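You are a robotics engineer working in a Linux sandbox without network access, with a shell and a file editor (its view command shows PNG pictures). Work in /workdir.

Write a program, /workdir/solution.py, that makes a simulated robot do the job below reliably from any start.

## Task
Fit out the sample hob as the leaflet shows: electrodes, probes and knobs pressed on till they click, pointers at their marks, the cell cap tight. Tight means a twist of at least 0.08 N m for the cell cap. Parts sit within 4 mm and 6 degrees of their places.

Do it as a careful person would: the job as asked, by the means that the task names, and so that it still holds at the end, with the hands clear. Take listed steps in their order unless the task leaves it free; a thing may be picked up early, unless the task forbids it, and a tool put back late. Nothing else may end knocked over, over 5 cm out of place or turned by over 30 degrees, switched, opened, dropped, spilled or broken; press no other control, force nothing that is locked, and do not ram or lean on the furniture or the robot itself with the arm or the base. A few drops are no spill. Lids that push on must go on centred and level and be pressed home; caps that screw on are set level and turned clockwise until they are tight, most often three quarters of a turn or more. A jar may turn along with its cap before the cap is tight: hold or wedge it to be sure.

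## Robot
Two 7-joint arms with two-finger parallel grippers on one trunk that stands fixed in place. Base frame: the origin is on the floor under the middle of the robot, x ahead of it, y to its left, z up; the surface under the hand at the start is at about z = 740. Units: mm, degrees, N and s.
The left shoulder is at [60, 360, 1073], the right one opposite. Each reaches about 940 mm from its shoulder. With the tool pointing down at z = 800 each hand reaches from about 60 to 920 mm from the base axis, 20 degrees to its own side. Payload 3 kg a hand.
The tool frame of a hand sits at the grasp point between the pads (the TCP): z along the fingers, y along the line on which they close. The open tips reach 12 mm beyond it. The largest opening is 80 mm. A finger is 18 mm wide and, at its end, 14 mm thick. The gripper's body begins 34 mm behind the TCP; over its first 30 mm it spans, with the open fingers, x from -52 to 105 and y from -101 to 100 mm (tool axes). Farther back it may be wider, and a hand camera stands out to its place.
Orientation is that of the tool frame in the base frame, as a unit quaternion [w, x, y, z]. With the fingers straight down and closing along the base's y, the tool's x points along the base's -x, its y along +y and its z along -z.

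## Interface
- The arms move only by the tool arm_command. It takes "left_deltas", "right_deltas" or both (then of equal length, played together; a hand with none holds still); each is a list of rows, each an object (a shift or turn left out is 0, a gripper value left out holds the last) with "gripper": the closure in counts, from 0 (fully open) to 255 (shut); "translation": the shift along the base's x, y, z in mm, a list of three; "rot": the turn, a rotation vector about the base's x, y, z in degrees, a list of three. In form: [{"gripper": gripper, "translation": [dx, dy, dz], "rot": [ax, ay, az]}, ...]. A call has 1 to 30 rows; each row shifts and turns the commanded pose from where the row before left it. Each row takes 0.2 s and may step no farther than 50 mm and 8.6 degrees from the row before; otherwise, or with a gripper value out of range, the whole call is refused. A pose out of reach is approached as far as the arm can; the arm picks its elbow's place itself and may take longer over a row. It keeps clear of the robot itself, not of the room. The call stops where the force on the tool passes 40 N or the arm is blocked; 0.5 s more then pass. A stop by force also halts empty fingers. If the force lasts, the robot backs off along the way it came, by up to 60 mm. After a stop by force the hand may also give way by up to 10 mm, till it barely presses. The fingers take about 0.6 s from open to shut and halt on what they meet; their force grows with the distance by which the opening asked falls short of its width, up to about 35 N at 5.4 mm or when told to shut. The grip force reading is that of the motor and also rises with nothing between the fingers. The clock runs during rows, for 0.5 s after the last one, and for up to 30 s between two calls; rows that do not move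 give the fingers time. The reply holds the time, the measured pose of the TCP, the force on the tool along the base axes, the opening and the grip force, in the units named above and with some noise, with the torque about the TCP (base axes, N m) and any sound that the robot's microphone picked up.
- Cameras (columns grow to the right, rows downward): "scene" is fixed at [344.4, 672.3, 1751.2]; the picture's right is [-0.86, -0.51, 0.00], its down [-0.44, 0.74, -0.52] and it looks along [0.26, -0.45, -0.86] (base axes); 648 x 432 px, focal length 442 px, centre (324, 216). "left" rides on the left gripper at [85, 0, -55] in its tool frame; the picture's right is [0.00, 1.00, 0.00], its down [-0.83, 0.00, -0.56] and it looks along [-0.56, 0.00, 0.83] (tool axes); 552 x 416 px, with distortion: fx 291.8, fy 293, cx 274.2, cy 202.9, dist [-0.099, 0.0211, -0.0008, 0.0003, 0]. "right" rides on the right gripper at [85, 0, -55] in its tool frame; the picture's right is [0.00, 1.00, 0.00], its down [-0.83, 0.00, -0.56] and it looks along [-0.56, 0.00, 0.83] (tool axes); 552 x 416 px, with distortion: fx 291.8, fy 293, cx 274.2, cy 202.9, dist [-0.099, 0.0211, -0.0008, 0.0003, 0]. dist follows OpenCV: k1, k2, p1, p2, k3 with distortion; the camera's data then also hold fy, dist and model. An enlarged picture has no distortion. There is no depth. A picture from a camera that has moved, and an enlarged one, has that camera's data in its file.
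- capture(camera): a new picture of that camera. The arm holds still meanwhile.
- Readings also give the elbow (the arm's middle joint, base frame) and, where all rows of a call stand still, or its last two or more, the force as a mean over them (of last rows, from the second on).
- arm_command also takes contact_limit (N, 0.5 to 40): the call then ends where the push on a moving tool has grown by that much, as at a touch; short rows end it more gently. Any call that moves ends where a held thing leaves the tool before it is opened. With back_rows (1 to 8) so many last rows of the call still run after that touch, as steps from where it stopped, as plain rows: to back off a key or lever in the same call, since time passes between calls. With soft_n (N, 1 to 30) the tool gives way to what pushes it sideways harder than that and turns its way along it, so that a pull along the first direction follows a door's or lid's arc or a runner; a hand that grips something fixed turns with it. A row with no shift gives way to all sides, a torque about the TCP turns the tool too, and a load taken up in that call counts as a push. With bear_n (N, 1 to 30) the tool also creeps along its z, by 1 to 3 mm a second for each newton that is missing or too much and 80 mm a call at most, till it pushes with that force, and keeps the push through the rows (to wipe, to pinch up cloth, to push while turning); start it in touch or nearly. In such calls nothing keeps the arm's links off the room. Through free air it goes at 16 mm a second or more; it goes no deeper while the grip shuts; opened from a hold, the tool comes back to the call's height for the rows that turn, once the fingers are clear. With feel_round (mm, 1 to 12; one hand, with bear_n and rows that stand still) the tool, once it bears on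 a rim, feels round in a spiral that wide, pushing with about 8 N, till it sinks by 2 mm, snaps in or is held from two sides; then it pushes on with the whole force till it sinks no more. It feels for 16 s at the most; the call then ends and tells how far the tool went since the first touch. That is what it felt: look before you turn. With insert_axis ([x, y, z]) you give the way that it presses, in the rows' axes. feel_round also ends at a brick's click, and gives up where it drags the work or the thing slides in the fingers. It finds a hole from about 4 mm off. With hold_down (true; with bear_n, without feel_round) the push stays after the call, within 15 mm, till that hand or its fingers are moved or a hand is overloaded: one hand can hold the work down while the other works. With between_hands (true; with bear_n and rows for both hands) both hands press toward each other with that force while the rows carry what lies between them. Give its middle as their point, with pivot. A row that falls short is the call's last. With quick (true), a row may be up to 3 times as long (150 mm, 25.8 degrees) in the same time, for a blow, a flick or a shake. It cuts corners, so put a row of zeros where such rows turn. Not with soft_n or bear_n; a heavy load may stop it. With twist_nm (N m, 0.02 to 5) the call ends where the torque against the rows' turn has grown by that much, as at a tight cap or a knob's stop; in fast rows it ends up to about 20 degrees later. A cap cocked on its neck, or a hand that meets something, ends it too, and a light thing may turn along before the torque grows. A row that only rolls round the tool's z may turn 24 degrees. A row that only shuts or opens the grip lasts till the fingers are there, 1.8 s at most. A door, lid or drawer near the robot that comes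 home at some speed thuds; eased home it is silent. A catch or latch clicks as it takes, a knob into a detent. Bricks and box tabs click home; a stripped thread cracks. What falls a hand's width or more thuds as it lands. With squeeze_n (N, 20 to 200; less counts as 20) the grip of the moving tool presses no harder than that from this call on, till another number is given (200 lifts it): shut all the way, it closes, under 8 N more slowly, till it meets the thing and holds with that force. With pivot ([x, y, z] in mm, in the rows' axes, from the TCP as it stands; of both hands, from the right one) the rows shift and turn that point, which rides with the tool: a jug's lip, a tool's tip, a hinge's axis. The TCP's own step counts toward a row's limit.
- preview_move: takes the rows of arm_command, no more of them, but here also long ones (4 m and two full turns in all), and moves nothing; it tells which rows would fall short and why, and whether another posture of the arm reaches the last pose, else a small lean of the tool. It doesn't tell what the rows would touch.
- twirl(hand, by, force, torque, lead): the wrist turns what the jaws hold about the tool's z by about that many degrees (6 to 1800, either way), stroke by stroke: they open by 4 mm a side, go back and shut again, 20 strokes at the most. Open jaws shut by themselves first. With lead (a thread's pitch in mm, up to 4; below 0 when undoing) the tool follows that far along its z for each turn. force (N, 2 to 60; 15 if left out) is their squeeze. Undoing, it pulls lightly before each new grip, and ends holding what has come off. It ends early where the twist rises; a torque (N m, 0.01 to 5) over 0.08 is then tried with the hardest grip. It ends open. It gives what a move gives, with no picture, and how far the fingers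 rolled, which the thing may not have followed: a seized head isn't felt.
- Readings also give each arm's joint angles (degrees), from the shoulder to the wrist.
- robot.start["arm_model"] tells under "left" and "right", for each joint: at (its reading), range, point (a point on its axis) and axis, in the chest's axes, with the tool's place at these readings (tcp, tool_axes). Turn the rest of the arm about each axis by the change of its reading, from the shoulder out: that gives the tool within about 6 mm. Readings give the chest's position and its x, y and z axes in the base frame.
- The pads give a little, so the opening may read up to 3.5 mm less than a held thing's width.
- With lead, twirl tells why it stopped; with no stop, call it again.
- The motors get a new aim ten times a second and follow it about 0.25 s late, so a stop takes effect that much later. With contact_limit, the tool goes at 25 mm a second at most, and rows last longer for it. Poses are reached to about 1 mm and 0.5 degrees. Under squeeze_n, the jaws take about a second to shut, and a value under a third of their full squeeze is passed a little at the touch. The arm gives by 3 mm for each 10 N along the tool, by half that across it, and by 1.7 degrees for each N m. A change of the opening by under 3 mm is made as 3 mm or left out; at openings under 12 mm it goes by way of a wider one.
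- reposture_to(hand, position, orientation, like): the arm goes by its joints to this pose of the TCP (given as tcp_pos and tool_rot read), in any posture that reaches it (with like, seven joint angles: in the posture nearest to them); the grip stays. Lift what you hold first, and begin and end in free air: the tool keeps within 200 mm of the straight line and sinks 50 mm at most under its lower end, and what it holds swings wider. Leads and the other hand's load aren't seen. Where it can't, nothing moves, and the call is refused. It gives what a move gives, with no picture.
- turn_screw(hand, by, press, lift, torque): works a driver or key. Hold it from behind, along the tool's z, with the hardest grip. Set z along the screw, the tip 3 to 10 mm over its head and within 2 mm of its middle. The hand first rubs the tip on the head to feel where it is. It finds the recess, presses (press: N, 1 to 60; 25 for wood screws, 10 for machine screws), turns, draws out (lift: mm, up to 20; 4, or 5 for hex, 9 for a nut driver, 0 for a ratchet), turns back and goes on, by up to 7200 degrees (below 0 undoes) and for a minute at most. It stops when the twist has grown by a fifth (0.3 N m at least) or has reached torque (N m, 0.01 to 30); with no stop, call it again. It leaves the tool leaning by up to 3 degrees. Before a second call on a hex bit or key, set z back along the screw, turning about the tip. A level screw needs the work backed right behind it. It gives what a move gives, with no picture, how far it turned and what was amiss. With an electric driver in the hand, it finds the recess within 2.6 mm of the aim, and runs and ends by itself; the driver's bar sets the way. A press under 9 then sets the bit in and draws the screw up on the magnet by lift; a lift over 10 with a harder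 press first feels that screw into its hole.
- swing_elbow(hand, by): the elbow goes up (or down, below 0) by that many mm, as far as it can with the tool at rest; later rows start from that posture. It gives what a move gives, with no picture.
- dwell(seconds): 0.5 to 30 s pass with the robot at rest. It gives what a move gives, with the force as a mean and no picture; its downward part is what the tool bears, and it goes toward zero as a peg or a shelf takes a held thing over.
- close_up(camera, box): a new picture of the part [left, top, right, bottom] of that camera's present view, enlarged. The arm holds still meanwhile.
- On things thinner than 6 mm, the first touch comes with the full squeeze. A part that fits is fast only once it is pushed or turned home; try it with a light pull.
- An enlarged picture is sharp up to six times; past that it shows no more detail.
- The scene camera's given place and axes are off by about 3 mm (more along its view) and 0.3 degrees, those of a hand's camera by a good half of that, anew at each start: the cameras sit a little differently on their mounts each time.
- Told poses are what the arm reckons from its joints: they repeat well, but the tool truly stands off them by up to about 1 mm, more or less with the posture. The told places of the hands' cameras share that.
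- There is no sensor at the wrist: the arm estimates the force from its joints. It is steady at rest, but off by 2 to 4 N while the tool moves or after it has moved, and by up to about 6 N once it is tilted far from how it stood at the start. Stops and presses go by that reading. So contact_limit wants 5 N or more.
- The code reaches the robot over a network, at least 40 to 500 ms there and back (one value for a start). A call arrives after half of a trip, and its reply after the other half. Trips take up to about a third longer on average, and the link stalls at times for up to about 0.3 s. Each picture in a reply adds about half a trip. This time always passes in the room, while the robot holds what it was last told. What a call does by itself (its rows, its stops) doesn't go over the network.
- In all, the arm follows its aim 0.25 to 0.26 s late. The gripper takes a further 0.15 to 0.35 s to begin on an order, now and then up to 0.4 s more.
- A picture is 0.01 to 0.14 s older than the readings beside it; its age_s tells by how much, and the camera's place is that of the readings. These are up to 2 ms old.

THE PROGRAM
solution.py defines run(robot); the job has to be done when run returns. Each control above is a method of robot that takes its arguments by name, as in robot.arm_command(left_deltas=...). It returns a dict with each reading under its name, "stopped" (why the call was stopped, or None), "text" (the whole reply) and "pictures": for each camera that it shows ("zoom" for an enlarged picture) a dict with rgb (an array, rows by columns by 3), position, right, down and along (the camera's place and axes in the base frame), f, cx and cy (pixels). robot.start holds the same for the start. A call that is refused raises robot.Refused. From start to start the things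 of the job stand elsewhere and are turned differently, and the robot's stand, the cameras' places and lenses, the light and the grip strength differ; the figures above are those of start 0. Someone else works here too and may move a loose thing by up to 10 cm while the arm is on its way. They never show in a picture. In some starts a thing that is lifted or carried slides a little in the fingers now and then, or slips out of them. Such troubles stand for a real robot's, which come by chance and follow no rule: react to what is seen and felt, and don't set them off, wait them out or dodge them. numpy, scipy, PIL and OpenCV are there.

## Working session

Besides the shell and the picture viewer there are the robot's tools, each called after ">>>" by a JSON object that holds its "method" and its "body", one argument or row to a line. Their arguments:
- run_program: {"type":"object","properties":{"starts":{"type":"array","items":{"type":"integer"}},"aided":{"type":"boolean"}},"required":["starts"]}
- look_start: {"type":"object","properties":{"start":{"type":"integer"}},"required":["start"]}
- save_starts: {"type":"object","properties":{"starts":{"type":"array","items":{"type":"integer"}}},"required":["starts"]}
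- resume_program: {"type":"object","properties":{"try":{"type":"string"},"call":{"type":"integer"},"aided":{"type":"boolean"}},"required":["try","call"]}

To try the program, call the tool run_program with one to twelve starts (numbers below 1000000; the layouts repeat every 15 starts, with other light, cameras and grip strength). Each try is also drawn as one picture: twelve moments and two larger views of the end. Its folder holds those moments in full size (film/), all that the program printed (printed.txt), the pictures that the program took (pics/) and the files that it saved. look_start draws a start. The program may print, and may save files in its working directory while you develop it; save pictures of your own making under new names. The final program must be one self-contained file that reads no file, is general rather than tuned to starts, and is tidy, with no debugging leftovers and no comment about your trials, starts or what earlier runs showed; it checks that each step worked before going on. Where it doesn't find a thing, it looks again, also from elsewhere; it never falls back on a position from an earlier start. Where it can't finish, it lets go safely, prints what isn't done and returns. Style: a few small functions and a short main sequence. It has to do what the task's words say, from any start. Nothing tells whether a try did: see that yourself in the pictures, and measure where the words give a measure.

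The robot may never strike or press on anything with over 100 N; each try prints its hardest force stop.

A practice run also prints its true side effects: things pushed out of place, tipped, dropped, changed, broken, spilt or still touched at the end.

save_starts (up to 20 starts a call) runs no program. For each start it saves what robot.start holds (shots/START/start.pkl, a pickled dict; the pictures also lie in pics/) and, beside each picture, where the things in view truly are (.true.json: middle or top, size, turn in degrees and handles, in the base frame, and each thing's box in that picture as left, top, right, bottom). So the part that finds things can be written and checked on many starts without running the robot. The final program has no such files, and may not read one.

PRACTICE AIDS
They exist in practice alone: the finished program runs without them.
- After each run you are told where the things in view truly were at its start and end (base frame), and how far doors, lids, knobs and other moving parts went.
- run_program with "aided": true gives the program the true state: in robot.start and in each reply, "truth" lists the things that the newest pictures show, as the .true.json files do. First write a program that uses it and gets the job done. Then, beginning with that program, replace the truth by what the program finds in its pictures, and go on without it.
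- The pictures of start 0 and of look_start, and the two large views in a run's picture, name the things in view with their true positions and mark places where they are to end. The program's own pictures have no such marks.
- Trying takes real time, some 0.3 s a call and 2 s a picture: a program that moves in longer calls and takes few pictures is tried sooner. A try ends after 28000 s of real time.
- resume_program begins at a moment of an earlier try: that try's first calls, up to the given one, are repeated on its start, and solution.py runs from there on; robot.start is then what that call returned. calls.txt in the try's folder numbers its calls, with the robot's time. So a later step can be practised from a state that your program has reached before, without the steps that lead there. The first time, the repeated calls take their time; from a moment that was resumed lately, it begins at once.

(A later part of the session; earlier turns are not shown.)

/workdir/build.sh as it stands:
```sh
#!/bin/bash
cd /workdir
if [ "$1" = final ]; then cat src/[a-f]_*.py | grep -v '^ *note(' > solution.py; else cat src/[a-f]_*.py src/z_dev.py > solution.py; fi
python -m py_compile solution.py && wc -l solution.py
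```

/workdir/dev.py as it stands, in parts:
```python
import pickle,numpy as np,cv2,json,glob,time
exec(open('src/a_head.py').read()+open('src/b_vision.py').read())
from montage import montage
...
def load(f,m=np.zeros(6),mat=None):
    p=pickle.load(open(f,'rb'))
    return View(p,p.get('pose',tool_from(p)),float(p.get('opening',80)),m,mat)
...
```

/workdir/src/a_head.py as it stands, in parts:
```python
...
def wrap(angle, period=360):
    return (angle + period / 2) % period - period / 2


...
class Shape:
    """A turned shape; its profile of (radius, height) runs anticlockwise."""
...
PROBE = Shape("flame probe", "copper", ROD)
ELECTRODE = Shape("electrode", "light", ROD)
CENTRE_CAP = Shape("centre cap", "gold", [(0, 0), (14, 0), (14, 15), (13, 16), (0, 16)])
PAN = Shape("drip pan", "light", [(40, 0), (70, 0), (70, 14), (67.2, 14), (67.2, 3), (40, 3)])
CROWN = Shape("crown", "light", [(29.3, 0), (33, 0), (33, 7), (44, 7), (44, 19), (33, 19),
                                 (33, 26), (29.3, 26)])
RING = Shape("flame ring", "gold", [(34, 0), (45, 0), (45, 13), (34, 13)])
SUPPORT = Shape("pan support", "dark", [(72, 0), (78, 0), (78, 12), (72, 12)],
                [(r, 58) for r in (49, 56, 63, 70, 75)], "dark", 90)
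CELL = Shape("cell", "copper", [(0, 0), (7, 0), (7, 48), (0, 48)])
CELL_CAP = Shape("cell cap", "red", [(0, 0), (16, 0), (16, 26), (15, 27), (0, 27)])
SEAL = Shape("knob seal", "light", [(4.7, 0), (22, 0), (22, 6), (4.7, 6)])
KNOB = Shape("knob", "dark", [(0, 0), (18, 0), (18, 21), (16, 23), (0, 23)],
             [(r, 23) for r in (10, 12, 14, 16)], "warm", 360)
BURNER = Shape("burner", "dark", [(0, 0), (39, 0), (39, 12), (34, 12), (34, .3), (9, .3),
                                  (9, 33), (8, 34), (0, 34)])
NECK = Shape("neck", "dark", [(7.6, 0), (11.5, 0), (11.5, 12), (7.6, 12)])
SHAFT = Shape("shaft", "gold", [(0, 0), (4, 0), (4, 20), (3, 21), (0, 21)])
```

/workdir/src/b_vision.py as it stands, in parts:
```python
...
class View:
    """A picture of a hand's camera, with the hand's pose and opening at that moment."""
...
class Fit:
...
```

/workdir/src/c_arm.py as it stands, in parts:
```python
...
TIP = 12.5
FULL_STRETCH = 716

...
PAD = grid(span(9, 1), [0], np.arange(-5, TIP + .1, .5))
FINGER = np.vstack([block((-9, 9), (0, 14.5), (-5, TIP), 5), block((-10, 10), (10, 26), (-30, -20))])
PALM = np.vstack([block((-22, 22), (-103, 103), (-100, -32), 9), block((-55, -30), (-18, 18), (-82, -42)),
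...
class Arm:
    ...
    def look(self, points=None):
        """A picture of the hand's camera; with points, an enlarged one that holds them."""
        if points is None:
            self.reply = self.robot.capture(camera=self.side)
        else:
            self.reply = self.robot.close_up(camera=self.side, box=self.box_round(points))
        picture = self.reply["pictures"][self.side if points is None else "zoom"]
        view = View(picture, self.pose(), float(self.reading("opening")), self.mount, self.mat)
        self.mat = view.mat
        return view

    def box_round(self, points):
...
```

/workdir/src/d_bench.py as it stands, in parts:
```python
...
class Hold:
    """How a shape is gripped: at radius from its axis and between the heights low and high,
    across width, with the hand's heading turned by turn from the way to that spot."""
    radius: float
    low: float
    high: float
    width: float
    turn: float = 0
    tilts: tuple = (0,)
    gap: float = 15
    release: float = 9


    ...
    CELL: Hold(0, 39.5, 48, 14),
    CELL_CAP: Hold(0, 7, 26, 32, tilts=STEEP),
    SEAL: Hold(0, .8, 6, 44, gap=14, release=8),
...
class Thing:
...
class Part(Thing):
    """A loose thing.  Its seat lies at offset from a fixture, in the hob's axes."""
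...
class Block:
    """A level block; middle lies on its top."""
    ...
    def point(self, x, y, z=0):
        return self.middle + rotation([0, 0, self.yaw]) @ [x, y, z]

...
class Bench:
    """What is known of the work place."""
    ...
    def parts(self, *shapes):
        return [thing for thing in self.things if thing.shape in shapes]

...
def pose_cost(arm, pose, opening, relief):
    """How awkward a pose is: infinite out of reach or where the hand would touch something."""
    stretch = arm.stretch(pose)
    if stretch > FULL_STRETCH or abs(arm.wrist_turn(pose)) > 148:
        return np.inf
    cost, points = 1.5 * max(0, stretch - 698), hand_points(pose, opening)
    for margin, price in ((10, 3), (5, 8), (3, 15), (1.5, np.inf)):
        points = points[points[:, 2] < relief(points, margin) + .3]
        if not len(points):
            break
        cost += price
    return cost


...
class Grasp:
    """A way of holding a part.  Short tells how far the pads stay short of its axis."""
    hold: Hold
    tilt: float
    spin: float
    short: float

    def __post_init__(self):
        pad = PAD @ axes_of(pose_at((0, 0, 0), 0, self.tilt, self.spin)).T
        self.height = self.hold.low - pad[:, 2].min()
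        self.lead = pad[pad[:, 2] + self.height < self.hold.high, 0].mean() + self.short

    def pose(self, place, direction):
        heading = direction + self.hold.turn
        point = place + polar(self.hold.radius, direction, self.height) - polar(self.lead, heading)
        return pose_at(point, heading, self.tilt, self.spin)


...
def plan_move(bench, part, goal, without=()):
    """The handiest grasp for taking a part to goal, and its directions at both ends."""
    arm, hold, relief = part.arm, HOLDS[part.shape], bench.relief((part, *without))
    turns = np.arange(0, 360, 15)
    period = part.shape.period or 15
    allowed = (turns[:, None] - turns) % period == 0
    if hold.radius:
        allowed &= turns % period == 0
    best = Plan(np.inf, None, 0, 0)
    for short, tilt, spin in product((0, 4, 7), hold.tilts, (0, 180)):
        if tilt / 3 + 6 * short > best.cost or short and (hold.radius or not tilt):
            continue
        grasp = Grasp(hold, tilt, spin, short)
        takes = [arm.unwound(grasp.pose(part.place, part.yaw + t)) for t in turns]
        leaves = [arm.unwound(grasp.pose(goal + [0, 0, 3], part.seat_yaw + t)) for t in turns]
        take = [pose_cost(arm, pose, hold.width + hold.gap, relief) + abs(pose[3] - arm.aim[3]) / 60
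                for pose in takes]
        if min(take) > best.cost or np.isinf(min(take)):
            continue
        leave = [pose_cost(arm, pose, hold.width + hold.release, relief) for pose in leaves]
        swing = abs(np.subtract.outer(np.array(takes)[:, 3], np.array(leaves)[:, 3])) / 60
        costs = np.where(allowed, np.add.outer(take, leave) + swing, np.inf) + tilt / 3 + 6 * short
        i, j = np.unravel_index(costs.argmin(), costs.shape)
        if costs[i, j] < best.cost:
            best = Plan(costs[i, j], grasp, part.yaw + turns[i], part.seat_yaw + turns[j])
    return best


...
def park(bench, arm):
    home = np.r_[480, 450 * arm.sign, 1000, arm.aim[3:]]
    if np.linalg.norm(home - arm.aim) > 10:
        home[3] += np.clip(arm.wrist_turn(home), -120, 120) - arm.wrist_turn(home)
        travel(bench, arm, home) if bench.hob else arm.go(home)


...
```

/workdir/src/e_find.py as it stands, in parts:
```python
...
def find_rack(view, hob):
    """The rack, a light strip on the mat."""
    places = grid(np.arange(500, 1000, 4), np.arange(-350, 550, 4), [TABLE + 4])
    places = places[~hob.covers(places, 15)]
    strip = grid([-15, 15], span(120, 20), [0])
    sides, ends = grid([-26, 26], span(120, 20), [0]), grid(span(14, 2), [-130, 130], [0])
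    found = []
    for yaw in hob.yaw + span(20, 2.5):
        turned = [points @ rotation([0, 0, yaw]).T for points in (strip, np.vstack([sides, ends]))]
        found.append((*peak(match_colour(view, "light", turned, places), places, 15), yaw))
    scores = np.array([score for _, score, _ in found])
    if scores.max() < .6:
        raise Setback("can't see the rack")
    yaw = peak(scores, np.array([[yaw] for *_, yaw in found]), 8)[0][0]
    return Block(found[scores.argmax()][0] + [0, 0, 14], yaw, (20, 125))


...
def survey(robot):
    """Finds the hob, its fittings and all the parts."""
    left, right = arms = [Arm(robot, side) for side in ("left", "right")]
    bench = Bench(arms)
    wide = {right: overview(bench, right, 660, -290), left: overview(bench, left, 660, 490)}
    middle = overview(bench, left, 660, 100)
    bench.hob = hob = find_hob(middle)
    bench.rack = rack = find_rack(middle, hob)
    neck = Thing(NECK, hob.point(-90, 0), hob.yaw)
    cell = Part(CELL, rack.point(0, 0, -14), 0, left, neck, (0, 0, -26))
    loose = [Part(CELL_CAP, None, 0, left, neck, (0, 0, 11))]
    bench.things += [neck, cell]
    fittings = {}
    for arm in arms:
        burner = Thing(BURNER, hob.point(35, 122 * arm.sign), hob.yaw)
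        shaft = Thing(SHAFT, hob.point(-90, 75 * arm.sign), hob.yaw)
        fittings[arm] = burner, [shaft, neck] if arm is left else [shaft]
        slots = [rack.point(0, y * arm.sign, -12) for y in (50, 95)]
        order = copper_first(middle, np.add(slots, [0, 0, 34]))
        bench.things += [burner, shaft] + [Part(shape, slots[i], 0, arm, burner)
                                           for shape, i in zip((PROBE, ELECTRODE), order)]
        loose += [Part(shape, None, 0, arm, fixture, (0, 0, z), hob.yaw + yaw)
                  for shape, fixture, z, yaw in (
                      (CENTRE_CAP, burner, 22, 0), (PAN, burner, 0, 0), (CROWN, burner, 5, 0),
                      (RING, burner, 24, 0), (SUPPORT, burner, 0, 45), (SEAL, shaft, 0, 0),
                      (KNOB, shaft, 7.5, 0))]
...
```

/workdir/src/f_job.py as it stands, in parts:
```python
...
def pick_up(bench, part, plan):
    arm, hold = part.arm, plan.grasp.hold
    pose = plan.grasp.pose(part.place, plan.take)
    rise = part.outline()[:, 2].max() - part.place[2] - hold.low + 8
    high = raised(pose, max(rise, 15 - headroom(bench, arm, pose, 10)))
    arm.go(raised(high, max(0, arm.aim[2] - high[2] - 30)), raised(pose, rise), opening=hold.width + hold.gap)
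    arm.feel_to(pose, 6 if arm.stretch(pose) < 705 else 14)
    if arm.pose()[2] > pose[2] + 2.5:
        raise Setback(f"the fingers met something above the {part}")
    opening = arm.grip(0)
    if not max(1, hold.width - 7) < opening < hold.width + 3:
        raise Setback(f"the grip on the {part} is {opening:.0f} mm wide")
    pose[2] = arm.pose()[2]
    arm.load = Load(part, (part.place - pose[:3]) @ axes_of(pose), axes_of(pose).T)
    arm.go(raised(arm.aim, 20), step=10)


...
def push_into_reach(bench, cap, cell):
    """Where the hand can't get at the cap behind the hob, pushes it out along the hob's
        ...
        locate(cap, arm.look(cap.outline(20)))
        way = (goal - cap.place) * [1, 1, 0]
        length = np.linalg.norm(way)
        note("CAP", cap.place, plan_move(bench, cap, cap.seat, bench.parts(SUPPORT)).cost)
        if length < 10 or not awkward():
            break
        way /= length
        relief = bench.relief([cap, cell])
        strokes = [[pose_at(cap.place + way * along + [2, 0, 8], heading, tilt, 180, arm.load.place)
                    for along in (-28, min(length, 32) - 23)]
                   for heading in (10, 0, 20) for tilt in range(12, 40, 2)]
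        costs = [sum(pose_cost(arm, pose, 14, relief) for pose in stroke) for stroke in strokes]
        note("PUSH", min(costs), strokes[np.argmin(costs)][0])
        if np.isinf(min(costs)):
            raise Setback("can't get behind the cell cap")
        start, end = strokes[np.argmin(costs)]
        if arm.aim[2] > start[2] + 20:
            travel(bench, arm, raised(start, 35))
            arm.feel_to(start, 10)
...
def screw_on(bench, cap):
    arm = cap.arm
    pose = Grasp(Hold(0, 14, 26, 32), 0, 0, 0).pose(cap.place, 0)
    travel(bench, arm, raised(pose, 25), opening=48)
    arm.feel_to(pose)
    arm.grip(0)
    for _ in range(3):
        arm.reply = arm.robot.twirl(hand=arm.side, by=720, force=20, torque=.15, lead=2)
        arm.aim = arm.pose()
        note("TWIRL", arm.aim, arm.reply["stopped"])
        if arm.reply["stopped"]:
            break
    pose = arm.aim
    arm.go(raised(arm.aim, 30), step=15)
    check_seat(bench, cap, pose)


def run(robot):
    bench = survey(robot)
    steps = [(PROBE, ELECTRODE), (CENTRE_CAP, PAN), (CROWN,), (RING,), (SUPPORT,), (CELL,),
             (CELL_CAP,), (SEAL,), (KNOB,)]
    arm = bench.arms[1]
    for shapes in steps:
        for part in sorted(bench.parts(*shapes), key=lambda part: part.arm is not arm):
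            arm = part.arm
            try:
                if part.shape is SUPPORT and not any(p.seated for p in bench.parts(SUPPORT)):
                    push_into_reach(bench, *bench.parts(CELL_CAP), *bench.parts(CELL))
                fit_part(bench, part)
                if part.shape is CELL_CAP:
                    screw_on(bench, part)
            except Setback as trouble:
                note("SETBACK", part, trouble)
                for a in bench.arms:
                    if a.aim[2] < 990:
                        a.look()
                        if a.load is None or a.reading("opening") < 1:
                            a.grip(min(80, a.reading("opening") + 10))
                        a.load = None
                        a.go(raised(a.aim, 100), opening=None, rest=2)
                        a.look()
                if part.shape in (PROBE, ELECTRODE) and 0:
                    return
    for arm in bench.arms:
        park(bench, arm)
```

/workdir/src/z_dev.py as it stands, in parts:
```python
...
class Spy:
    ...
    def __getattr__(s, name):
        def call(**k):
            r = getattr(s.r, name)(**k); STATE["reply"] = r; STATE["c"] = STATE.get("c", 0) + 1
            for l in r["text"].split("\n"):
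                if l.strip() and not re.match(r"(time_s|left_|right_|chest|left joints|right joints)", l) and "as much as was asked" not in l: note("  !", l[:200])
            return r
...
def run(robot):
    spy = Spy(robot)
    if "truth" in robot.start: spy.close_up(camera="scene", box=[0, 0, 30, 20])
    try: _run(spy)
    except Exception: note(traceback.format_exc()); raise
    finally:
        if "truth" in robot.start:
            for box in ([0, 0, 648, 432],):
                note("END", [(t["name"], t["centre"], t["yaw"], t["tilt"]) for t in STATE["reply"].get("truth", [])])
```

```bash
cd /workdir && cat > mock.py <<'E'
import pickle,json,sys,time,glob
src=''.join(open(f).read() for f in sorted(glob.glob('src/[a-f]_*.py')))
exec(src)
np.set_printoptions(precision=0,suppress=True,linewidth=200)
VERB=len(sys.argv)>1
def note(*a):
    if a[0] in('PLAN',): OUT.append(f"{a[1].shape.name.split()[-1]}{a[1].arm.side[0]} c{a[4]:.0f} t{a[5]}{'f' if a[6] else 'n'}{a[7] or ''} {wrap(a[8]):.0f}>{wrap(a[9]):.0f}")
    elif a[0] in ('SETBACK','CAP','PUSH'): OUT.append(' '.join(str(round(x) if isinstance(x,float) and np.isfinite(x) else x) for x in a))
class Mock:
    def __init__(s,start):
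        s.start=start;s.st={k:v for k,v in start.items() if k!='pictures'};s.t=0;s.calls=0;s.width=0
    def arm_command(s,**k):
        side='left' if 'left_deltas' in k else 'right';s.calls+=1;s.t+=.7
        for r in k[side+'_deltas']:
            t=np.array(r.get('translation',[0,0,0]));w=np.array(r.get('rot',[0,0,0]))
            assert np.linalg.norm(t)<=50 and np.linalg.norm(w)<=8.6,(t,w)
            s.t+=max(.2,np.linalg.norm(t)/25 if 'contact_limit' in k else 0)+(1 if len(r)==1 else 0)
            s.st[side+'_tcp_pos']=np.array(s.st[side+'_tcp_pos'])+t
            R=Rotation.from_rotvec(w,degrees=True)*Rotation.from_quat(np.roll(s.st[side+'_tool_rot'],-1));s.st[side+'_tool_rot']=np.roll(R.as_quat(),1)
            if 'gripper' in r: s.st[side+'_opening']=max(s.width,80*(1-r['gripper']/255))
        return dict(s.st,stopped=None,text='snap')
    def twirl(s,**k): return dict(s.st,stopped='the twist at the wrist rose',text='')
CAPS=[(944,345),(937,292),(950,295),(939,315),(939,380),(934,404),(940,393),(933,398),(944,413),(948,301),(937,300),(941,396),(938,284),(946,403),(955,429)]
NAMES={'centre cap':CENTRE_CAP,'drip pan':PAN,'burner crown':CROWN,'flame ring':RING,'pan support':SUPPORT,'knob seal':SEAL,'pointer knob':KNOB}
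def survey(robot):
    left,right=arms=[Arm(robot,s) for s in('left','right')]
    b=Bench(arms,Block(np.array([775,100,798.]),0,(125,215)),Block(np.array([588,100,758.]),0,(20,125)))
    hob=b.hob;neck=Thing(NECK,hob.point(-90,0))
    b.things+=[neck,Part(CELL,np.array([588,100,744.]),0,left,neck,(0,0,-26)),Part(CELL_CAP,np.r_[CAPS[S],740.],0,left,neck,(0,0,11))]
    T=json.load(open(f'shots/{S}/pics/000_scene.true.json'))['things']+[dict(name='pointer knob',centre=[600,-135,0],yaw=-80)]
    for arm in arms:
        burner=Thing(BURNER,hob.point(35,122*arm.sign));shaft=Thing(SHAFT,hob.point(-90,75*arm.sign))
        b.things+=[burner,shaft,Part(PROBE,np.array([588,100+50*arm.sign,746.]),0,arm,burner,(-21.5,0,2)),Part(ELECTRODE,np.array([588,100+95*arm.sign,746.]),0,arm,burner,(21.5,0,2))]
        for sh,fx,z,yaw in((CENTRE_CAP,burner,22,0),(PAN,burner,0,0),(CROWN,burner,5,0),(RING,burner,24,0),(SUPPORT,burner,0,45),(SEAL,shaft,0,0),(KNOB,shaft,7.5,0)):
            t=[t for t in T if NAMES.get(t['name']) is sh and (t['centre'][1]-100)*arm.sign>0][0]
            b.things.append(Part(sh,np.r_[t['centre'][:2],740.],t['yaw']+90+yaw,arm,fx,(0,0,z),yaw))
        park(b,arm)
    return b
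Arm.look=lambda s,p=None:None
def locate(*a): pass
def measure_load(*a): pass
def measure(view,shape,guess,*a): return Fit(guess,np.eye(3),np.zeros(6),1)
_pu=pick_up
def pick_up(bench,part,plan):
    R.width=plan.grasp.hold.width;_pu(bench,part,plan);R.width=0
for S in map(int,sys.argv[1:]) if VERB else range(15):
    OUT=[];R=Mock(pickle.load(open(f'shots/{S}/start.pkl','rb')));t=time.time()
    run(R)
    print(S,f'robot {R.t:.0f}s calls {R.calls} cpu {time.time()-t:.0f}s',' | '.join(o for o in OUT if VERB or o.startswith(('SET','CAP','PUSH','crown','supp')) or int(o.split()[1][1:])>16))
E
python mock.py 1 && python mock.py
```

```text
1 robot 370s calls 202 cpu 9s prober c6 t10n 0>0 | electroder c10 t20n 0>0 | probel c3 t0n 0>0 | electrodel c3 t0n 0>0 | capl c11 t15n -44>-30 | panl c3 t0n -123>-120 | capr c11 t10n 36>30 | panr c3 t0n -104>-105 | crownr c5 t15n -9>-15 | crownl c5 t15n -10>-15 | ringl c26 t0f 77>75 | ringr c34 t0n -111>-120 | CAP [937. 292. 740.] inf | CAP [937. 292. 740.] inf | PUSH inf [928. 262. 799. 190.  12.   2.] | SETBACK pan support (right hand) can't get behind the cell cap | CAP [937. 292. 740.] inf | CAP [937. 292. 740.] inf | PUSH inf [928. 262. 799. 190.  12.   2.] | SETBACK pan support (left hand) can't get behind the cell cap | celll c0 t0n -180>-180 | SETBACK cell cap (left hand) no room or reach for gripping the cell cap (left hand) | seall c0 t0n -159>-165 | sealr c0 t0n -36>-30 | knobr c0 t0n -5>-15 | knobl c0 t0n -159>-150
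0 robot 449s calls 240 cpu 8s crownr c5 t15n -13>-15 | crownl c3 t10n 21>15 | ringl c26 t0n -80>-75 | ringr c34 t0n -117>-120 | CAP [944. 345. 740.] inf | CAP [944. 345. 740.] inf | PUSH 6 [921. 317. 792. 180.  32.   0.] | CAP [941. 377. 740.] 34 | supportr c0 t0n -131>-135 | supportl c0 t0n -134>-135 | capl c34 t40f 15>15
1 robot 370s calls 202 cpu 9s crownr c5 t15n -9>-15 | crownl c5 t15n -10>-15 | ringl c26 t0f 77>75 | ringr c34 t0n -111>-120 | CAP [937. 292. 740.] inf | CAP [937. 292. 740.] inf | PUSH inf [928. 262. 799. 190.  12.   2.] | SETBACK pan support (right hand) can't get behind the cell cap | CAP [937. 292. 740.] inf | CAP [937. 292. 740.] inf | PUSH inf [928. 262. 799. 190.  12.   2.] | SETBACK pan support (left hand) can't get behind the cell cap | SETBACK cell cap (left hand) no room or reach for gripping the cell cap (left hand)
2 robot 370s calls 202 cpu 8s crownr c5 t15n -13>-15 | crownl c8 t25n 15>15 | ringl c26 t0n -76>-75 | ringr c34 t0n -107>-120 | CAP [950. 295. 740.] inf | CAP [950. 295. 740.] inf | PUSH inf [944. 265. 799. 190.  12.   2.] | SETBACK pan support (right hand) can't get behind the cell cap | CAP [950. 295. 740.] inf | CAP [950. 295. 740.] inf | PUSH inf [944. 265. 799. 190.  12.   2.] | SETBACK pan support (left hand) can't get behind the cell cap | SETBACK cell cap (left hand) no room or reach for gripping the cell cap (left hand)
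3 robot 443s calls 239 cpu 11s capr c60 t10n7 33>15 | crownr c5 t15n -18>-15 | crownl c24 t45f 15>15 | ringl c26 t0f -82>-75 | ringr c34 t0n -109>-120 | CAP [939. 315. 740.] inf | CAP [939. 315. 740.] inf | PUSH 49 [922. 287. 796. 180.  22.   0.] | CAP [939. 347. 740.] inf | PUSH 4 [917. 315. 794. 190.  28.   5.] | CAP [938. 379. 740.] 30 | supportr c0 t0n -136>-135 | supportl c0 t0f -134>-135 | capl c30 t40f 15>15
4 robot 409s calls 222 cpu 7s crownr c5 t15n -8>-15 | crownl c8 t25n -6>0 | ringl c26 t0n -84>-90 | ringr c34 t0n -109>-120 | CAP [939. 380. 740.] 33 | supportr c0 t0n -129>-135 | supportl c0 t0n -137>-135 | capl c30 t40f 15>15
5 robot 406s calls 221 cpu 7s crownr c7 t20n -22>-15 | crownl c3 t10n 5>0 | ringl c26 t0f 87>90 | ringr c34 t0n -110>-120 | CAP [934. 404. 740.] 30 | supportr c0 t0n -142>-135 | supportl c0 t0n 135>135 | capl c27 t40f 15>15
6 robot 407s calls 221 cpu 7s crownr c5 t15n -8>-15 | crownl c5 t15f 26>30 | ringl c26 t0n 119>120 | ringr c34 t0n -107>-120 | CAP [940. 393. 740.] 32 | supportr c0 t0n -139>-135 | supportl c0 t0f -137>-135 | capl c32 t40f 15>15
7 robot 408s calls 221 cpu 8s crownr c12 t35n -19>0 | crownl c7 t20f 33>30 | ringl c26 t0n 119>120 | ringr c34 t0n -119>-120 | CAP [933. 398. 740.] 26 | supportr c0 t0n -137>-135 | supportl c0 t0f -134>-135 | capl c25 t40f 15>15
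8 robot 409s calls 222 cpu 8s capr c48 t30n4 43>15 | crownr c5 t15n -22>-15 | crownl c5 t15n 1>0 | ringl c26 t0n -83>-90 | ringr c34 t0n -108>-120 | CAP [944. 413. 740.] 42 | supportr c7 t20n -133>-135 | supportl c0 t0n -136>-135 | capl c39 t40f 15>15
9 robot 373s calls 202 cpu 9s capr c29 t45f -26>-30 | crownr c5 t15f -19>-15 | crownl c5 t15n 16>15 | ringl c26 t0n -69>-75 | ringr c34 t0f -124>-120 | CAP [948. 301. 740.] inf | CAP [948. 301. 740.] inf | PUSH inf [942. 271. 799. 190.  12.   2.] | SETBACK pan support (right hand) can't get behind the cell cap | CAP [948. 301. 740.] inf | CAP [948. 301. 740.] inf | PUSH inf [942. 271. 799. 190.  12.   2.] | SETBACK pan support (left hand) can't get behind the cell cap | SETBACK cell cap (left hand) no room or reach for gripping the cell cap (left hand)
10 robot 452s calls 240 cpu 10s capl c24 t30n 18>15 | crownr c5 t15n -1>0 | crownl c8 t25n -4>0 | ringl c26 t0n -86>-90 | ringr c34 t0n -112>-120 | CAP [937. 300. 740.] inf | CAP [937. 300. 740.] inf | PUSH 75 [919. 272. 796. 180.  22.   0.] | CAP [937. 332. 740.] inf | PUSH 20 [916. 304. 795. 180.  26.   0.] | CAP [938. 364. 740.] 32 | supportr c1 t0n 145>-135 | supportl c0 t0n -136>-135 | capl c31 t40f 15>15
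11 robot 408s calls 222 cpu 7s crownr c5 t15n -16>-15 | crownl c3 t10n 20>15 | ringl c26 t0n -70>-75 | ringr c34 t0n -108>-120 | CAP [941. 396. 740.] 37 | supportr c0 t0n -130>-135 | supportl c0 t0n -141>-135 | capl c34 t40f 15>15
12 robot 370s calls 202 cpu 9s crownr c5 t15n -8>-15 | crownl c8 t25n -5>0 | ringl c26 t0n -94>-90 | ringr c34 t0n -117>-120 | CAP [938. 284. 740.] inf | CAP [938. 284. 740.] inf | PUSH inf [929. 254. 799. 190.  12.   2.] | SETBACK pan support (right hand) can't get behind the cell cap | CAP [938. 284. 740.] inf | CAP [938. 284. 740.] inf | PUSH inf [929. 254. 799. 190.  12.   2.] | SETBACK pan support (left hand) can't get behind the cell cap | SETBACK cell cap (left hand) no room or reach for gripping the cell cap (left hand)
13 robot 395s calls 214 cpu 8s SETBACK centre cap (left hand) no room or reach for gripping the centre cap (left hand) | crownr c5 t15n -14>-15 | crownl c8 t25n 12>15 | ringr c34 t0n -114>-120 | CAP [946. 403. 740.] 41 | supportr c0 t0n -132>-135 | supportl c0 t0n -140>-135 | capl c38 t45f 15>15 | knobl c26 t0n -45>-45
14 robot 371s calls 202 cpu 9s crownr c5 t15n -12>-15 | crownl c8 t25n 7>0 | ringl c26 t0n -85>-90 | ringr c34 t0n -115>-120 | CAP [955. 429. 740.] inf | CAP [955. 429. 740.] inf | PUSH inf [971. 440. 799. 190.  12.   2.] | SETBACK pan support (right hand) can't get behind the cell cap | CAP [955. 429. 740.] inf | CAP [955. 429. 740.] inf | PUSH inf [971. 440. 799. 190.  12.   2.] | SETBACK pan support (left hand) can't get behind the cell cap | SETBACK cell cap (left hand) no room or reach for gripping the cell cap (left hand)
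```

```bash
cd /workdir && python - <<'E'
def sub(f,*pairs):
    s=open(f).read()
    for a,b in zip(pairs[::2],pairs[1::2]):
        assert s.count(a)==1,(f,a,s.count(a)); s=s.replace(a,b)
    open(f,'w').write(s)
open('sub.py','w').write('''def sub(f,*pairs):
    s=open(f).read()
    for a,b in zip(pairs[::2],pairs[1::2]):
        assert s.count(a)==1,(f,a,s.count(a)); s=s.replace(a,b)
    open(f,'w').write(s)
''')
sub('src/a_head.py','SHAFT = Shape','HOLDER = Shape("holder", "light", [(0, 0), (12, 0), (12, 16), (0, 16)])\nSHAFT = Shape')
sub('src/c_arm.py','(0, 14.5)','(0, 14)','FULL_STRETCH = 716','FULL_STRETCH = 717')
sub('src/d_bench.py','''    short: float

''','''    short: float = 0
    gap: float = 0

''','''    for short, tilt, spin in product((0, 4, 7), hold.tilts, (0, 180)):
        if tilt / 3 + 6 * short > best.cost or short and (hold.radius or not tilt):
            continue
        grasp = Grasp(hold, tilt, spin, short)
''','''    for short, gap, tilt, spin in product((0, 3, 6), (hold.gap, 5), hold.tilts, (180, 0)):
        price = 6 * short + 20 * (gap < hold.gap) + (tilt / 3 if spin else tilt)
        if price > best.cost or short and hold.radius:
            continue
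        grasp = Grasp(hold, tilt, spin, short, gap)
''','hold.width + hold.gap, relief) + abs','hold.width + gap, relief) + abs','if min(take) > best.cost or','if min(take) + price > best.cost or',' + tilt / 3 + 6 * short\n',' + price\n',
'(1.5, np.inf)','(2, 15), (1, np.inf)','gap: float = 15','gap: float = 12','CELL_CAP: Hold(0, 7,','CELL_CAP: Hold(0, 9,')
sub('src/e_find.py','return Block(found[scores.argmax()][0] + [0, 0, 14], yaw','return Block(found[scores.argmax()][0], yaw','rack.point(0, 0, -14)','rack.point(0, 0)','y * arm.sign, -12)','y * arm.sign, 2)',
'    bench.things += [neck, cell]\n','    bench.things += [neck, cell] + [Thing(HOLDER, rack.point(0, y)) for y in (-95, -50, 0, 50, 95)]\n')
sub('src/f_job.py','opening=hold.width + hold.gap)','opening=hold.width + plan.grasp.gap)','[2, 0, 8], heading','[2, 0, z], heading','for heading in (10, 0, 20) for tilt in range(12, 40, 2)]','for z, heading, tilt in product((8, 11), (10, 0, -10), range(12, 40, 2))]',
'''                if part.shape is SUPPORT and not any(p.seated for p in bench.parts(SUPPORT)):
                    push_into_reach(bench, *bench.parts(CELL_CAP), *bench.parts(CELL))
''','','    arm = bench.arms[1]\n','''    try:
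        push_into_reach(bench, *bench.parts(CELL_CAP), *bench.parts(CELL))
    except Setback as trouble:
        note("SETBACK", "push", trouble)
    arm = bench.arms[0]
''','Grasp(Hold(0, 14, 26, 32), 0, 0, 0)','Grasp(Hold(0, 14, 26, 32), 0, 0)')
sub('src/e_find.py','    for arm in arms:\n        view = calibrate','    for arm in reversed(arms):\n        view = calibrate')
sub('mock.py','np.array([588,100,758.])','np.array([588,100,744.])','    T=json','    b.things+=[Thing(HOLDER,b.rack.point(0,y)) for y in (-95,-50,0,50,95)]\n    T=json',"{a[7] or ''} ","{a[7] or ''} ")
E
python mock.py | sed 's/ | ringl[^|]*| ringr[^|]*//; s/\. 740\.//g'
```

```text
0 robot 444s calls 236 cpu 11s CAP [944. 345] inf | CAP [944. 345] inf | PUSH 0 [921. 317. 792. 180.  32.   0.] | CAP [941. 377] 33 | crownl c3 t10f 51>45 | crownr c5 t15f -28>-15 | ringr c31 t0n -72>-105 | supportl c0 t0f -134>-135 | supportr c0 t0n -131>-135 | capl c33 t45f 15>15
1 robot 451s calls 240 cpu 12s CAP [937. 292] inf | CAP [937. 292] inf | PUSH 18 [916. 264. 798. 180.  26.   0.] | CAP [937. 324] inf | PUSH 11 [916. 296. 798. 180.  26.   0.] | CAP [937. 356] 83 | PUSH 3 [915. 324. 794. 190.  28.   5.] | CAP [938. 388] 28 | crownl c5 t15f 35>30 | crownr c5 t15f -24>-15 | ringr c32 t0n 9>-105 | supportl c0 t0f -135>-135 | supportr c0 t0n -145>-135 | capl c28 t40f 15>15
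2 robot 449s calls 240 cpu 12s CAP [950. 295] inf | CAP [950. 295] inf | PUSH 9 [928. 272. 795. 170.  32.  -6.] | CAP [947. 327] inf | PUSH 0 [924. 299. 795. 180.  32.   0.] | CAP [944. 359] 78 | PUSH 0 [921. 326. 792. 190.  32.   6.] | CAP [941. 391] 33 | crownl c8 t25f 30>30 | crownr c5 t15f -28>-15 | ringr c32 t0n -2>-105 | supportl c0 t0f -133>-135 | supportr c0 t0n -141>-135 | capl c32 t40f 15>15
3 robot 448s calls 238 cpu 12s CAP [939. 315] inf | CAP [939. 315] inf | PUSH 7 [917. 287. 797. 180.  28.   0.] | CAP [939. 347] inf | PUSH 3 [917. 319. 794. 180.  28.   0.] | CAP [938. 379] 29 | capl c26 t20n -40>-30 | crownl c24 t45f 15>15 | crownr c5 t15f -18>-15 | ringr c30 t0n -94>-105 | supportl c0 t0f -134>-135 | supportr c0 t0n -136>-135 | capl c29 t40f 15>15
4 robot 412s calls 222 cpu 7s CAP [939. 380] 32 | crownl c8 t25f 39>45 | crownr c5 t15f -23>-15 | ringr c30 t0n -94>-105 | supportl c0 t0f -137>-135 | supportr c0 t0n -129>-135 | capl c30 t40f 15>15
5 robot 412s calls 222 cpu 7s CAP [934. 404] 29 | crownl c3 t10f 35>30 | crownr c7 t20f -22>-15 | ringr c32 t0n -80>-105 | supportl c0 t0f -135>-135 | supportr c0 t0n -142>-135 | capl c26 t40f 15>15
6 robot 412s calls 222 cpu 7s CAP [940. 393] 34 | crownl c5 t15f 11>15 | crownr c5 t15f -23>-15 | ringr c32 t0n 13>-105 | supportl c0 t0f -137>-135 | supportr c0 t0n -139>-135 | capl c31 t40f 15>15
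7 robot 412s calls 222 cpu 7s CAP [933. 398] 27 | crownl c7 t20f 18>15 | crownr c12 t35f -19>-15 | ringr c31 t0n -14>-105 | supportl c0 t0f -134>-135 | supportr c0 t0n -137>-135 | capl c24 t40f 15>15
8 robot 413s calls 222 cpu 8s CAP [944. 413] 41 | crownl c5 t15f 31>30 | crownr c5 t15f -22>-15 | ringr c32 t0n -3>-105 | supportl c0 t0f -136>-135 | supportr c12 t35f 137>135 | capl c38 t40f 15>15
9 robot 448s calls 238 cpu 10s CAP [948. 301] inf | CAP [948. 301] inf | PUSH 5 [925. 273. 795. 180.  32.   0.] | CAP [945. 333] inf | PUSH 3 [922. 305. 792. 180.  32.   0.] | CAP [943. 365] 35 | capr c18 t35f -11>-15 | crownl c5 t15f 16>15 | crownr c5 t15f -19>-15 | ringr c30 t0n -94>-105 | supportl c0 t0f -135>-135 | supportr c0 t0n -132>-135 | capl c35 t45f 15>15
10 robot 448s calls 238 cpu 12s CAP [937. 300] inf | CAP [937. 300] inf | PUSH 16 [916. 272. 798. 180.  26.   0.] | CAP [937. 332] inf | PUSH 10 [916. 304. 798. 180.  26.   0.] | CAP [938. 364] 31 | capl c18 t35f 18>15 | crownl c8 t25f 11>15 | crownr c5 t15f -1>0 | ringr c32 t0n -7>-105 | supportl c0 t0f -136>-135 | supportr c0 t0n -125>-135 | capl c31 t40f 15>15
11 robot 411s calls 222 cpu 7s CAP [941. 396] 36 | crownl c3 t10f 65>60 | crownr c5 t15f -16>-15 | ringr c31 t0n -78>-105 | supportl c0 t0f -141>-135 | supportr c0 t0n -130>-135 | capl c33 t40f 15>15
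12 robot 451s calls 240 cpu 13s CAP [938. 284] inf | CAP [938. 284] inf | PUSH 24 [917. 256. 798. 180.  26.   0.] | CAP [938. 316] inf | PUSH 6 [916. 288. 794. 180.  28.   0.] | CAP [938. 348] inf | PUSH 3 [916. 316. 794. 190.  28.   5.] | CAP [938. 380] 28 | crownl c8 t25f 40>45 | crownr c5 t15f -23>-15 | ringr c31 t0n -102>-105 | supportl c0 t0f -131>-135 | supportr c1 t0n 146>-135 | capl c28 t40f 15>15
13 robot 412s calls 222 cpu 9s CAP [946. 403] 40 | capl c46 t40f3 29>15 | crownl c8 t25f 12>15 | crownr c5 t15f -14>-15 | ringr c32 t0n -69>-105 | supportl c0 t0f -140>-135 | supportr c0 t0n -132>-135 | capl c37 t45f 15>15
14 robot 424s calls 228 cpu 10s CAP [955. 429] 82 | CAP [955. 429] 79 | PUSH inf [971. 440. 799. 190.  12.   2.] | SETBACK push can't get behind the cell cap | crownl c8 t25f 7>0 | crownr c5 t15f -27>-15 | ringr c32 t0n 5>-105 | supportl c0 t0f -135>-135 | supportr c0 t0n -133>-135 | capl c79 t45f6 0>0
```

```bash
cd /workdir && ./build.sh
```

```text
1067 solution.py
```

>>> {"method": "run_program", "body": {
  "starts": [3,12,13],
  "aided": true
}}

```text
start 3: the program crashed; ended at 0 s after 1 calls; force stops 0; side effects: none; picture: runs/013_start3/film.png
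truly, at the start (base frame, mm): drip pan middle [623.0, 443.0, 747.0], turned -100.0 degrees; burner crown middle [902.0, 621.0, 753.0], turned -60.0 degrees; flame ring middle [689.0, 623.0, 746.0], turned -82.0 degrees; centre cap middle [599.0, 277.0, 748.0], turned -100.0 degrees; pan support middle [821.0, 427.0, 769.0], turned -89.0 degrees; knob seal middle [569.0, 588.0, 743.0], turned -78.0 degrees; drip pan middle [624.0, -245.0, 747.0], turned -100.0 degrees; burner crown middle [874.0, -424.0, 753.0], turned -78.0 degrees; flame ring middle [704.0, -410.0, 746.0], turned -109.0 degrees; centre cap middle [602.0, -60.0, 748.0], turned -72.0 degrees; pan support middle [845.0, -232.0, 769.0], turned -91.0 degrees; knob seal middle [587.0, -375.0, 743.0], turned -54.0 degrees; igniter cell middle [588.0, 100.0, 769.0], turned -90.0 degrees; burner electrode middle [588.0, 195.0, 767.0], turned -90.0 degrees; flame probe middle [588.0, 150.0, 767.0], turned -90.0 degrees; pointer knob middle [595.0, 328.0, 751.0], turned -90.0 degrees
truly, at the end (base frame, mm): drip pan middle [623.0, 443.0, 747.0], turned -100.0 degrees; burner crown middle [902.0, 621.0, 753.0], turned -60.0 degrees; flame ring middle [689.0, 623.0, 746.0], turned -82.0 degrees; centre cap middle [599.0, 277.0, 748.0], turned -100.0 degrees; pan support middle [821.0, 427.0, 769.0], turned -89.0 degrees; knob seal middle [569.0, 588.0, 743.0], turned -78.0 degrees; drip pan middle [624.0, -245.0, 747.0], turned -100.0 degrees; burner crown middle [874.0, -424.0, 753.0], turned -78.0 degrees; flame ring middle [704.0, -410.0, 746.0], turned -109.0 degrees; centre cap middle [602.0, -60.0, 748.0], turned -72.0 degrees; pan support middle [845.0, -232.0, 769.0], turned -91.0 degrees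; knob seal middle [587.0, -375.0, 743.0], turned -54.0 degrees; igniter cell middle [588.0, 100.0, 769.0], turned -90.0 degrees; burner electrode middle [588.0, 195.0, 767.0], turned -90.0 degrees; flame probe middle [588.0, 150.0, 767.0], turned -90.0 degrees; pointer knob middle [595.0, 328.0, 751.0], turned -90.0 degrees
Traceback (most recent call last):
  File "solution.py", line 1061, in run
    if "truth" in robot.start: spy.close_up(camera="scene", box=[0, 0, 30, 20])
                               ~~~~~~~~~~~~^^^^^^^^^^^^^^^^^^^^^^^^^^^^^^^^^^^^
  File "solution.py", line 1042, in call
    if l.strip() and not re.match(r"(time_s|left_|right_|chest|left joints|right joints)", l) and "as much as was asked" not in l: note("  !", l[:200])
                                                                                                                                   ~~~~^^^^^^^^^^^^^^^^
  File "solution.py", line 1034, in note
    t = STATE["reply"]["time_s"] if STATE["reply"] else 0
        ~~~~~~~~~~~~~~^^^^^^^^^^
KeyError: 'time_s'

start 12: the program crashed; ended at 0 s after 1 calls; force stops 0; side effects: none; picture: runs/013_start12/film.png
truly, at the start (base frame, mm): drip pan middle [645.0, 430.0, 747.0], turned -90.0 degrees; burner crown middle [868.0, 605.0, 753.0], turned -95.0 degrees; flame ring middle [695.0, 620.0, 746.0], turned -109.0 degrees; centre cap middle [565.0, 259.0, 748.0], turned -75.0 degrees; pan support middle [819.0, 429.0, 769.0], turned -86.0 degrees; knob seal middle [571.0, 560.0, 743.0], turned -84.0 degrees; drip pan middle [645.0, -230.0, 747.0], turned -90.0 degrees; burner crown middle [835.0, -404.0, 753.0], turned -113.0 degrees; flame ring middle [709.0, -376.0, 746.0], turned -102.0 degrees; centre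 cap middle [604.0, -76.0, 748.0], turned -106.0 degrees; pan support middle [870.0, -230.0, 769.0], turned -79.0 degrees; knob seal middle [580.0, -408.0, 743.0], turned -96.0 degrees; igniter cell middle [588.0, 100.0, 769.0], turned -90.0 degrees; burner electrode middle [588.0, 195.0, 767.0], turned -90.0 degrees; flame probe middle [588.0, 150.0, 767.0], turned -90.0 degrees; pointer knob middle [583.0, 315.0, 751.0], turned -90.0 degrees
truly, at the end (base frame, mm): drip pan middle [645.0, 430.0, 747.0], turned -90.0 degrees; burner crown middle [868.0, 605.0, 753.0], turned -95.0 degrees; flame ring middle [695.0, 620.0, 746.0], turned -109.0 degrees; centre cap middle [565.0, 259.0, 748.0], turned -75.0 degrees; pan support middle [819.0, 429.0, 769.0], turned -86.0 degrees; knob seal middle [571.0, 560.0, 743.0], turned -84.0 degrees; drip pan middle [645.0, -230.0, 747.0], turned -90.0 degrees; burner crown middle [835.0, -404.0, 753.0], turned -113.0 degrees; flame ring middle [709.0, -376.0, 746.0], turned -102.0 degrees; centre cap middle [604.0, -76.0, 748.0], turned -106.0 degrees; pan support middle [870.0, -230.0, 769.0], turned -79.0 degrees; knob seal middle [580.0, -408.0, 743.0], turned -96.0 degrees; igniter cell middle [588.0, 100.0, 769.0], turned -90.0 degrees; burner electrode middle [588.0, 195.0, 767.0], turned -90.0 degrees; flame probe middle [588.0, 150.0, 767.0], turned -90.0 degrees; pointer knob middle [583.0, 315.0, 751.0], turned -90.0 degrees
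Traceback (most recent call last):
  File "solution.py", line 1061, in run
    if "truth" in robot.start: spy.close_up(camera="scene", box=[0, 0, 30, 20])
                               ~~~~~~~~~~~~^^^^^^^^^^^^^^^^^^^^^^^^^^^^^^^^^^^^
  File "solution.py", line 1042, in call
    if l.strip() and not re.match(r"(time_s|left_|right_|chest|left joints|right joints)", l) and "as much as was asked" not in l: note("  !", l[:200])
                                                                                                                                   ~~~~^^^^^^^^^^^^^^^^
  File "solution.py", line 1034, in note
    t = STATE["reply"]["time_s"] if STATE["reply"] else 0
        ~~~~~~~~~~~~~~^^^^^^^^^^
KeyError: 'time_s'

start 13: the program crashed; ended at 0 s after 1 calls; force stops 0; side effects: none; picture: runs/013_start13/film.png
truly, at the start (base frame, mm): drip pan middle [645.0, 430.0, 747.0], turned -90.0 degrees; burner crown middle [871.0, 607.0, 753.0], turned -93.0 degrees; flame ring middle [695.0, 577.0, 746.0], turned -86.0 degrees; centre cap middle [604.0, 261.0, 748.0], turned -91.0 degrees; pan support middle [817.0, 428.0, 769.0], turned -95.0 degrees; knob seal middle [582.0, 565.0, 743.0], turned -71.0 degrees; drip pan middle [677.0, -235.0, 747.0], turned -90.0 degrees; burner crown middle [851.0, -417.0, 753.0], turned -74.0 degrees; flame ring middle [707.0, -381.0, 746.0], turned -84.0 degrees; centre cap middle [587.0, -70.0, 748.0], turned -101.0 degrees; pan support middle [868.0, -240.0, 769.0], turned -87.0 degrees; knob seal middle [563.0, -404.0, 743.0], turned -94.0 degrees; igniter cell middle [588.0, 100.0, 769.0], turned -90.0 degrees; burner electrode middle [588.0, 195.0, 767.0], turned -90.0 degrees; flame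 probe middle [588.0, 150.0, 767.0], turned -90.0 degrees; pointer knob middle [612.0, 310.0, 751.0], turned -90.0 degrees
truly, at the end (base frame, mm): drip pan middle [645.0, 430.0, 747.0], turned -90.0 degrees; burner crown middle [871.0, 607.0, 753.0], turned -93.0 degrees; flame ring middle [695.0, 577.0, 746.0], turned -86.0 degrees; centre cap middle [604.0, 261.0, 748.0], turned -91.0 degrees; pan support middle [817.0, 428.0, 769.0], turned -95.0 degrees; knob seal middle [582.0, 565.0, 743.0], turned -71.0 degrees; drip pan middle [677.0, -235.0, 747.0], turned -90.0 degrees; burner crown middle [851.0, -417.0, 753.0], turned -74.0 degrees; flame ring middle [707.0, -381.0, 746.0], turned -84.0 degrees; centre cap middle [587.0, -70.0, 748.0], turned -101.0 degrees; pan support middle [868.0, -240.0, 769.0], turned -87.0 degrees; knob seal middle [563.0, -404.0, 743.0], turned -94.0 degrees; igniter cell middle [588.0, 100.0, 769.0], turned -90.0 degrees; burner electrode middle [588.0, 195.0, 767.0], turned -90.0 degrees; flame probe middle [588.0, 150.0, 767.0], turned -90.0 degrees; pointer knob middle [612.0, 310.0, 751.0], turned -90.0 degrees
Traceback (most recent call last):
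  File "solution.py", line 1061, in run
    if "truth" in robot.start: spy.close_up(camera="scene", box=[0, 0, 30, 20])
                               ~~~~~~~~~~~~^^^^^^^^^^^^^^^^^^^^^^^^^^^^^^^^^^^^
  File "solution.py", line 1042, in call
    if l.strip() and not re.match(r"(time_s|left_|right_|chest|left joints|right joints)", l) and "as much as was asked" not in l: note("  !", l[:200])
                                                                                                                                   ~~~~^^^^^^^^^^^^^^^^
  File "solution.py", line 1034, in note
    t = STATE["reply"]["time_s"] if STATE["reply"] else 0
        ~~~~~~~~~~~~~~^^^^^^^^^^
KeyError: 'time_s'
```

```bash
cd /workdir && python - <<'E'
from sub import sub
sub('src/c_arm.py','''            self.reply = self.robot.capture(camera=self.side)
        else:
            self.reply = self.robot.close_up(camera=self.side, box=self.box_round(points))
        picture = self.reply["pictures"][self.side if points is None else "zoom"]
''','''            picture = self.robot.capture(camera=self.side)["pictures"][self.side]
        else:
            box = self.box_round(points)
            picture = self.robot.close_up(camera=self.side, box=box)["pictures"]["zoom"]
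''')
sub('src/z_dev.py','t = STATE["reply"]["time_s"] if STATE["reply"] else 0','t = STATE.get("t", 0)','STATE["reply"] = r;','STATE["reply"] = r; STATE["t"] = r.get("time_s", STATE.get("t", 0));',
'for l in r["text"].split("\\n"):','for l in r["text"].split("\\n") if "time_s" in r else ():','except Exception: note(traceback.format_exc()); raise','except Exception: note(traceback.format_exc()); print("CRASH")')
E
cat > t3.py <<'E'
import pickle,sys,glob
code=open('mock.py').read()
exec(code[:code.index('CAPS=')])
np.set_printoptions(precision=1)
for S in (1,13):
    seq=iter(['survey0','survey1','survey2','cal_right0','cal_right1','cal_right2','front_right','cal_left0','cal_left1','cal_left2','front_left'])
    class M(Mock):
        def capture(s,camera): return {'pictures':{camera:pickle.load(open(f'runs/010_start{S}/{next(seq)}.pkl','rb'))}}
        def close_up(s,camera,box):
            assert box[0]>=0 and box[2]<=552 and box[3]<=416 and box[1]>=0
            return {'pictures':{'zoom':pickle.load(open(f'runs/010_start{S}/{next(seq)}.pkl','rb'))}}
        def arm_command(s,**k):
            r=Mock.arm_command(s,**k)
            if 'contact_limit' in k:
                side='left' if 'left_deltas' in k else 'right';s.st[side+'_tcp_pos'][2]=810.5;r['stopped']='as much as was asked'
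            return r
    View.behind_fingers=lambda s,p:np.zeros(p.shape[:-1],bool)
    t=time.time();b=survey(M(pickle.load(open(f'shots/{S}/start.pkl','rb'))))
    print(b.hob,b.rack,time.time()-t,[a.mount for a in b.arms])
    print('; '.join(f"{t.shape.name} {t.place} {t.yaw:.0f} {getattr(t,'offset',[''])[0] or ''}" for t in b.things if t.shape is not HOLDER))
E
python t3.py; ./build.sh
```

```text
Block(middle=array([777. ,  96.3, 798. ]), yaw=np.float64(-9.005939318740275e-07), half=(125, 215)) Block(middle=array([588.,  98., 744.]), yaw=np.float64(-0.39871864464368345), half=(20, 125)) 5.729303598403931 [array([-1.1, -0.3,  0. ,  0. , -0.1,  0.2]), array([ 1.1,  1.8,  0. ,  0. ,  0.3, -0.1])]
neck [685.4  99.4 798. ] -0 ; cell [588.  98. 744.] 0 ; burner [810.3 221.6 798. ] -0 ; shaft [685.2 174.7 798. ] -0 ; flame probe [588.3 148.  746. ] 0 -21.5; electrode [588.7 193.  746. ] 0 21.5; burner [810.1 -23.2 798. ] -0 ; shaft [684.8  23.6 798. ] -0 ; flame probe [587.7  48.  746. ] 0 -21.5; electrode [587.3   3.  746. ] 0 21.5; cell cap [937.  291.6 740. ] 0 ; centre cap [574.8 257.9 740. ] 0 ; drip pan [631.7 443.4 740. ] 0 ; crown [844.1 587.7 740. ] 0 ; flame ring [707.  622.9 740. ] 0 ; pan support [829.9 432.  740. ] 45 ; knob seal [610.3 592.  740. ] 0 ; knob [566.6 328.1 740. ] -19 ; centre cap [573.  -67.1 740. ] 0 ; drip pan [ 681.1 -258.9  740. ] 0 ; crown [ 848.5 -408.4  740. ] 0 ; flame ring [ 689.6 -404.4  740. ] 0 ; pan support [ 860.  -230.2  740. ] 35 ; knob seal [ 593.3 -413.4  740. ] 0 ; knob [ 599.8 -138.5  740. ] 21 
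Block(middle=array([778.6,  98.8, 798. ]), yaw=np.float64(0.08196652918016412), half=(125, 215)) Block(middle=array([588. ,  99.5, 744. ]), yaw=np.float64(0.30144228317699606), half=(20, 125)) 5.7415759563446045 [array([-0.7, -0.4,  2.7,  0.1, -0.2,  0. ]), array([ 1.1, -0.9,  2.4,  0.2, -0.1, -0. ])]
neck [685.3 100.1 798. ] 0 ; cell [588.   99.5 744. ] 0 ; burner [810.5 222.  798. ] 0 ; shaft [685.  175.3 798. ] 0 ; flame probe [587.7 149.5 746. ] 0 -21.5; electrode [587.5 194.5 746. ] 0 21.5; burner [809.  -23.4 798. ] 0 ; shaft [683.8  23.  798. ] 0 ; flame probe [588.3  49.5 746. ] 0 -21.5; electrode [588.5   4.5 746. ] 0 21.5; cell cap [945.9 402.8 740. ] 0 ; centre cap [604.7 258.3 740. ] 0 ; drip pan [645.8 429.5 740. ] 0 ; crown [872.2 607.9 740. ] 0 ; flame ring [695.8 578.6 740. ] 0 ; pan support [818.4 428.  740. ] 41 ; knob seal [581.8 565.8 740. ] 0 ; knob [610.9 308.4 740. ] -0 ; centre cap [585.  -67.2 740. ] 0 ; drip pan [ 676.1 -234.   740. ] 0 ; crown [ 851.8 -418.1  740. ] 0 ; flame ring [ 706.3 -381.7  740. ] 0 ; pan support [ 868.  -239.9  740. ] -43 ; knob seal [ 560.6 -404.   740. ] 0 ; knob [ 556.1 -132.   740. ] 14 
1067 solution.py
```

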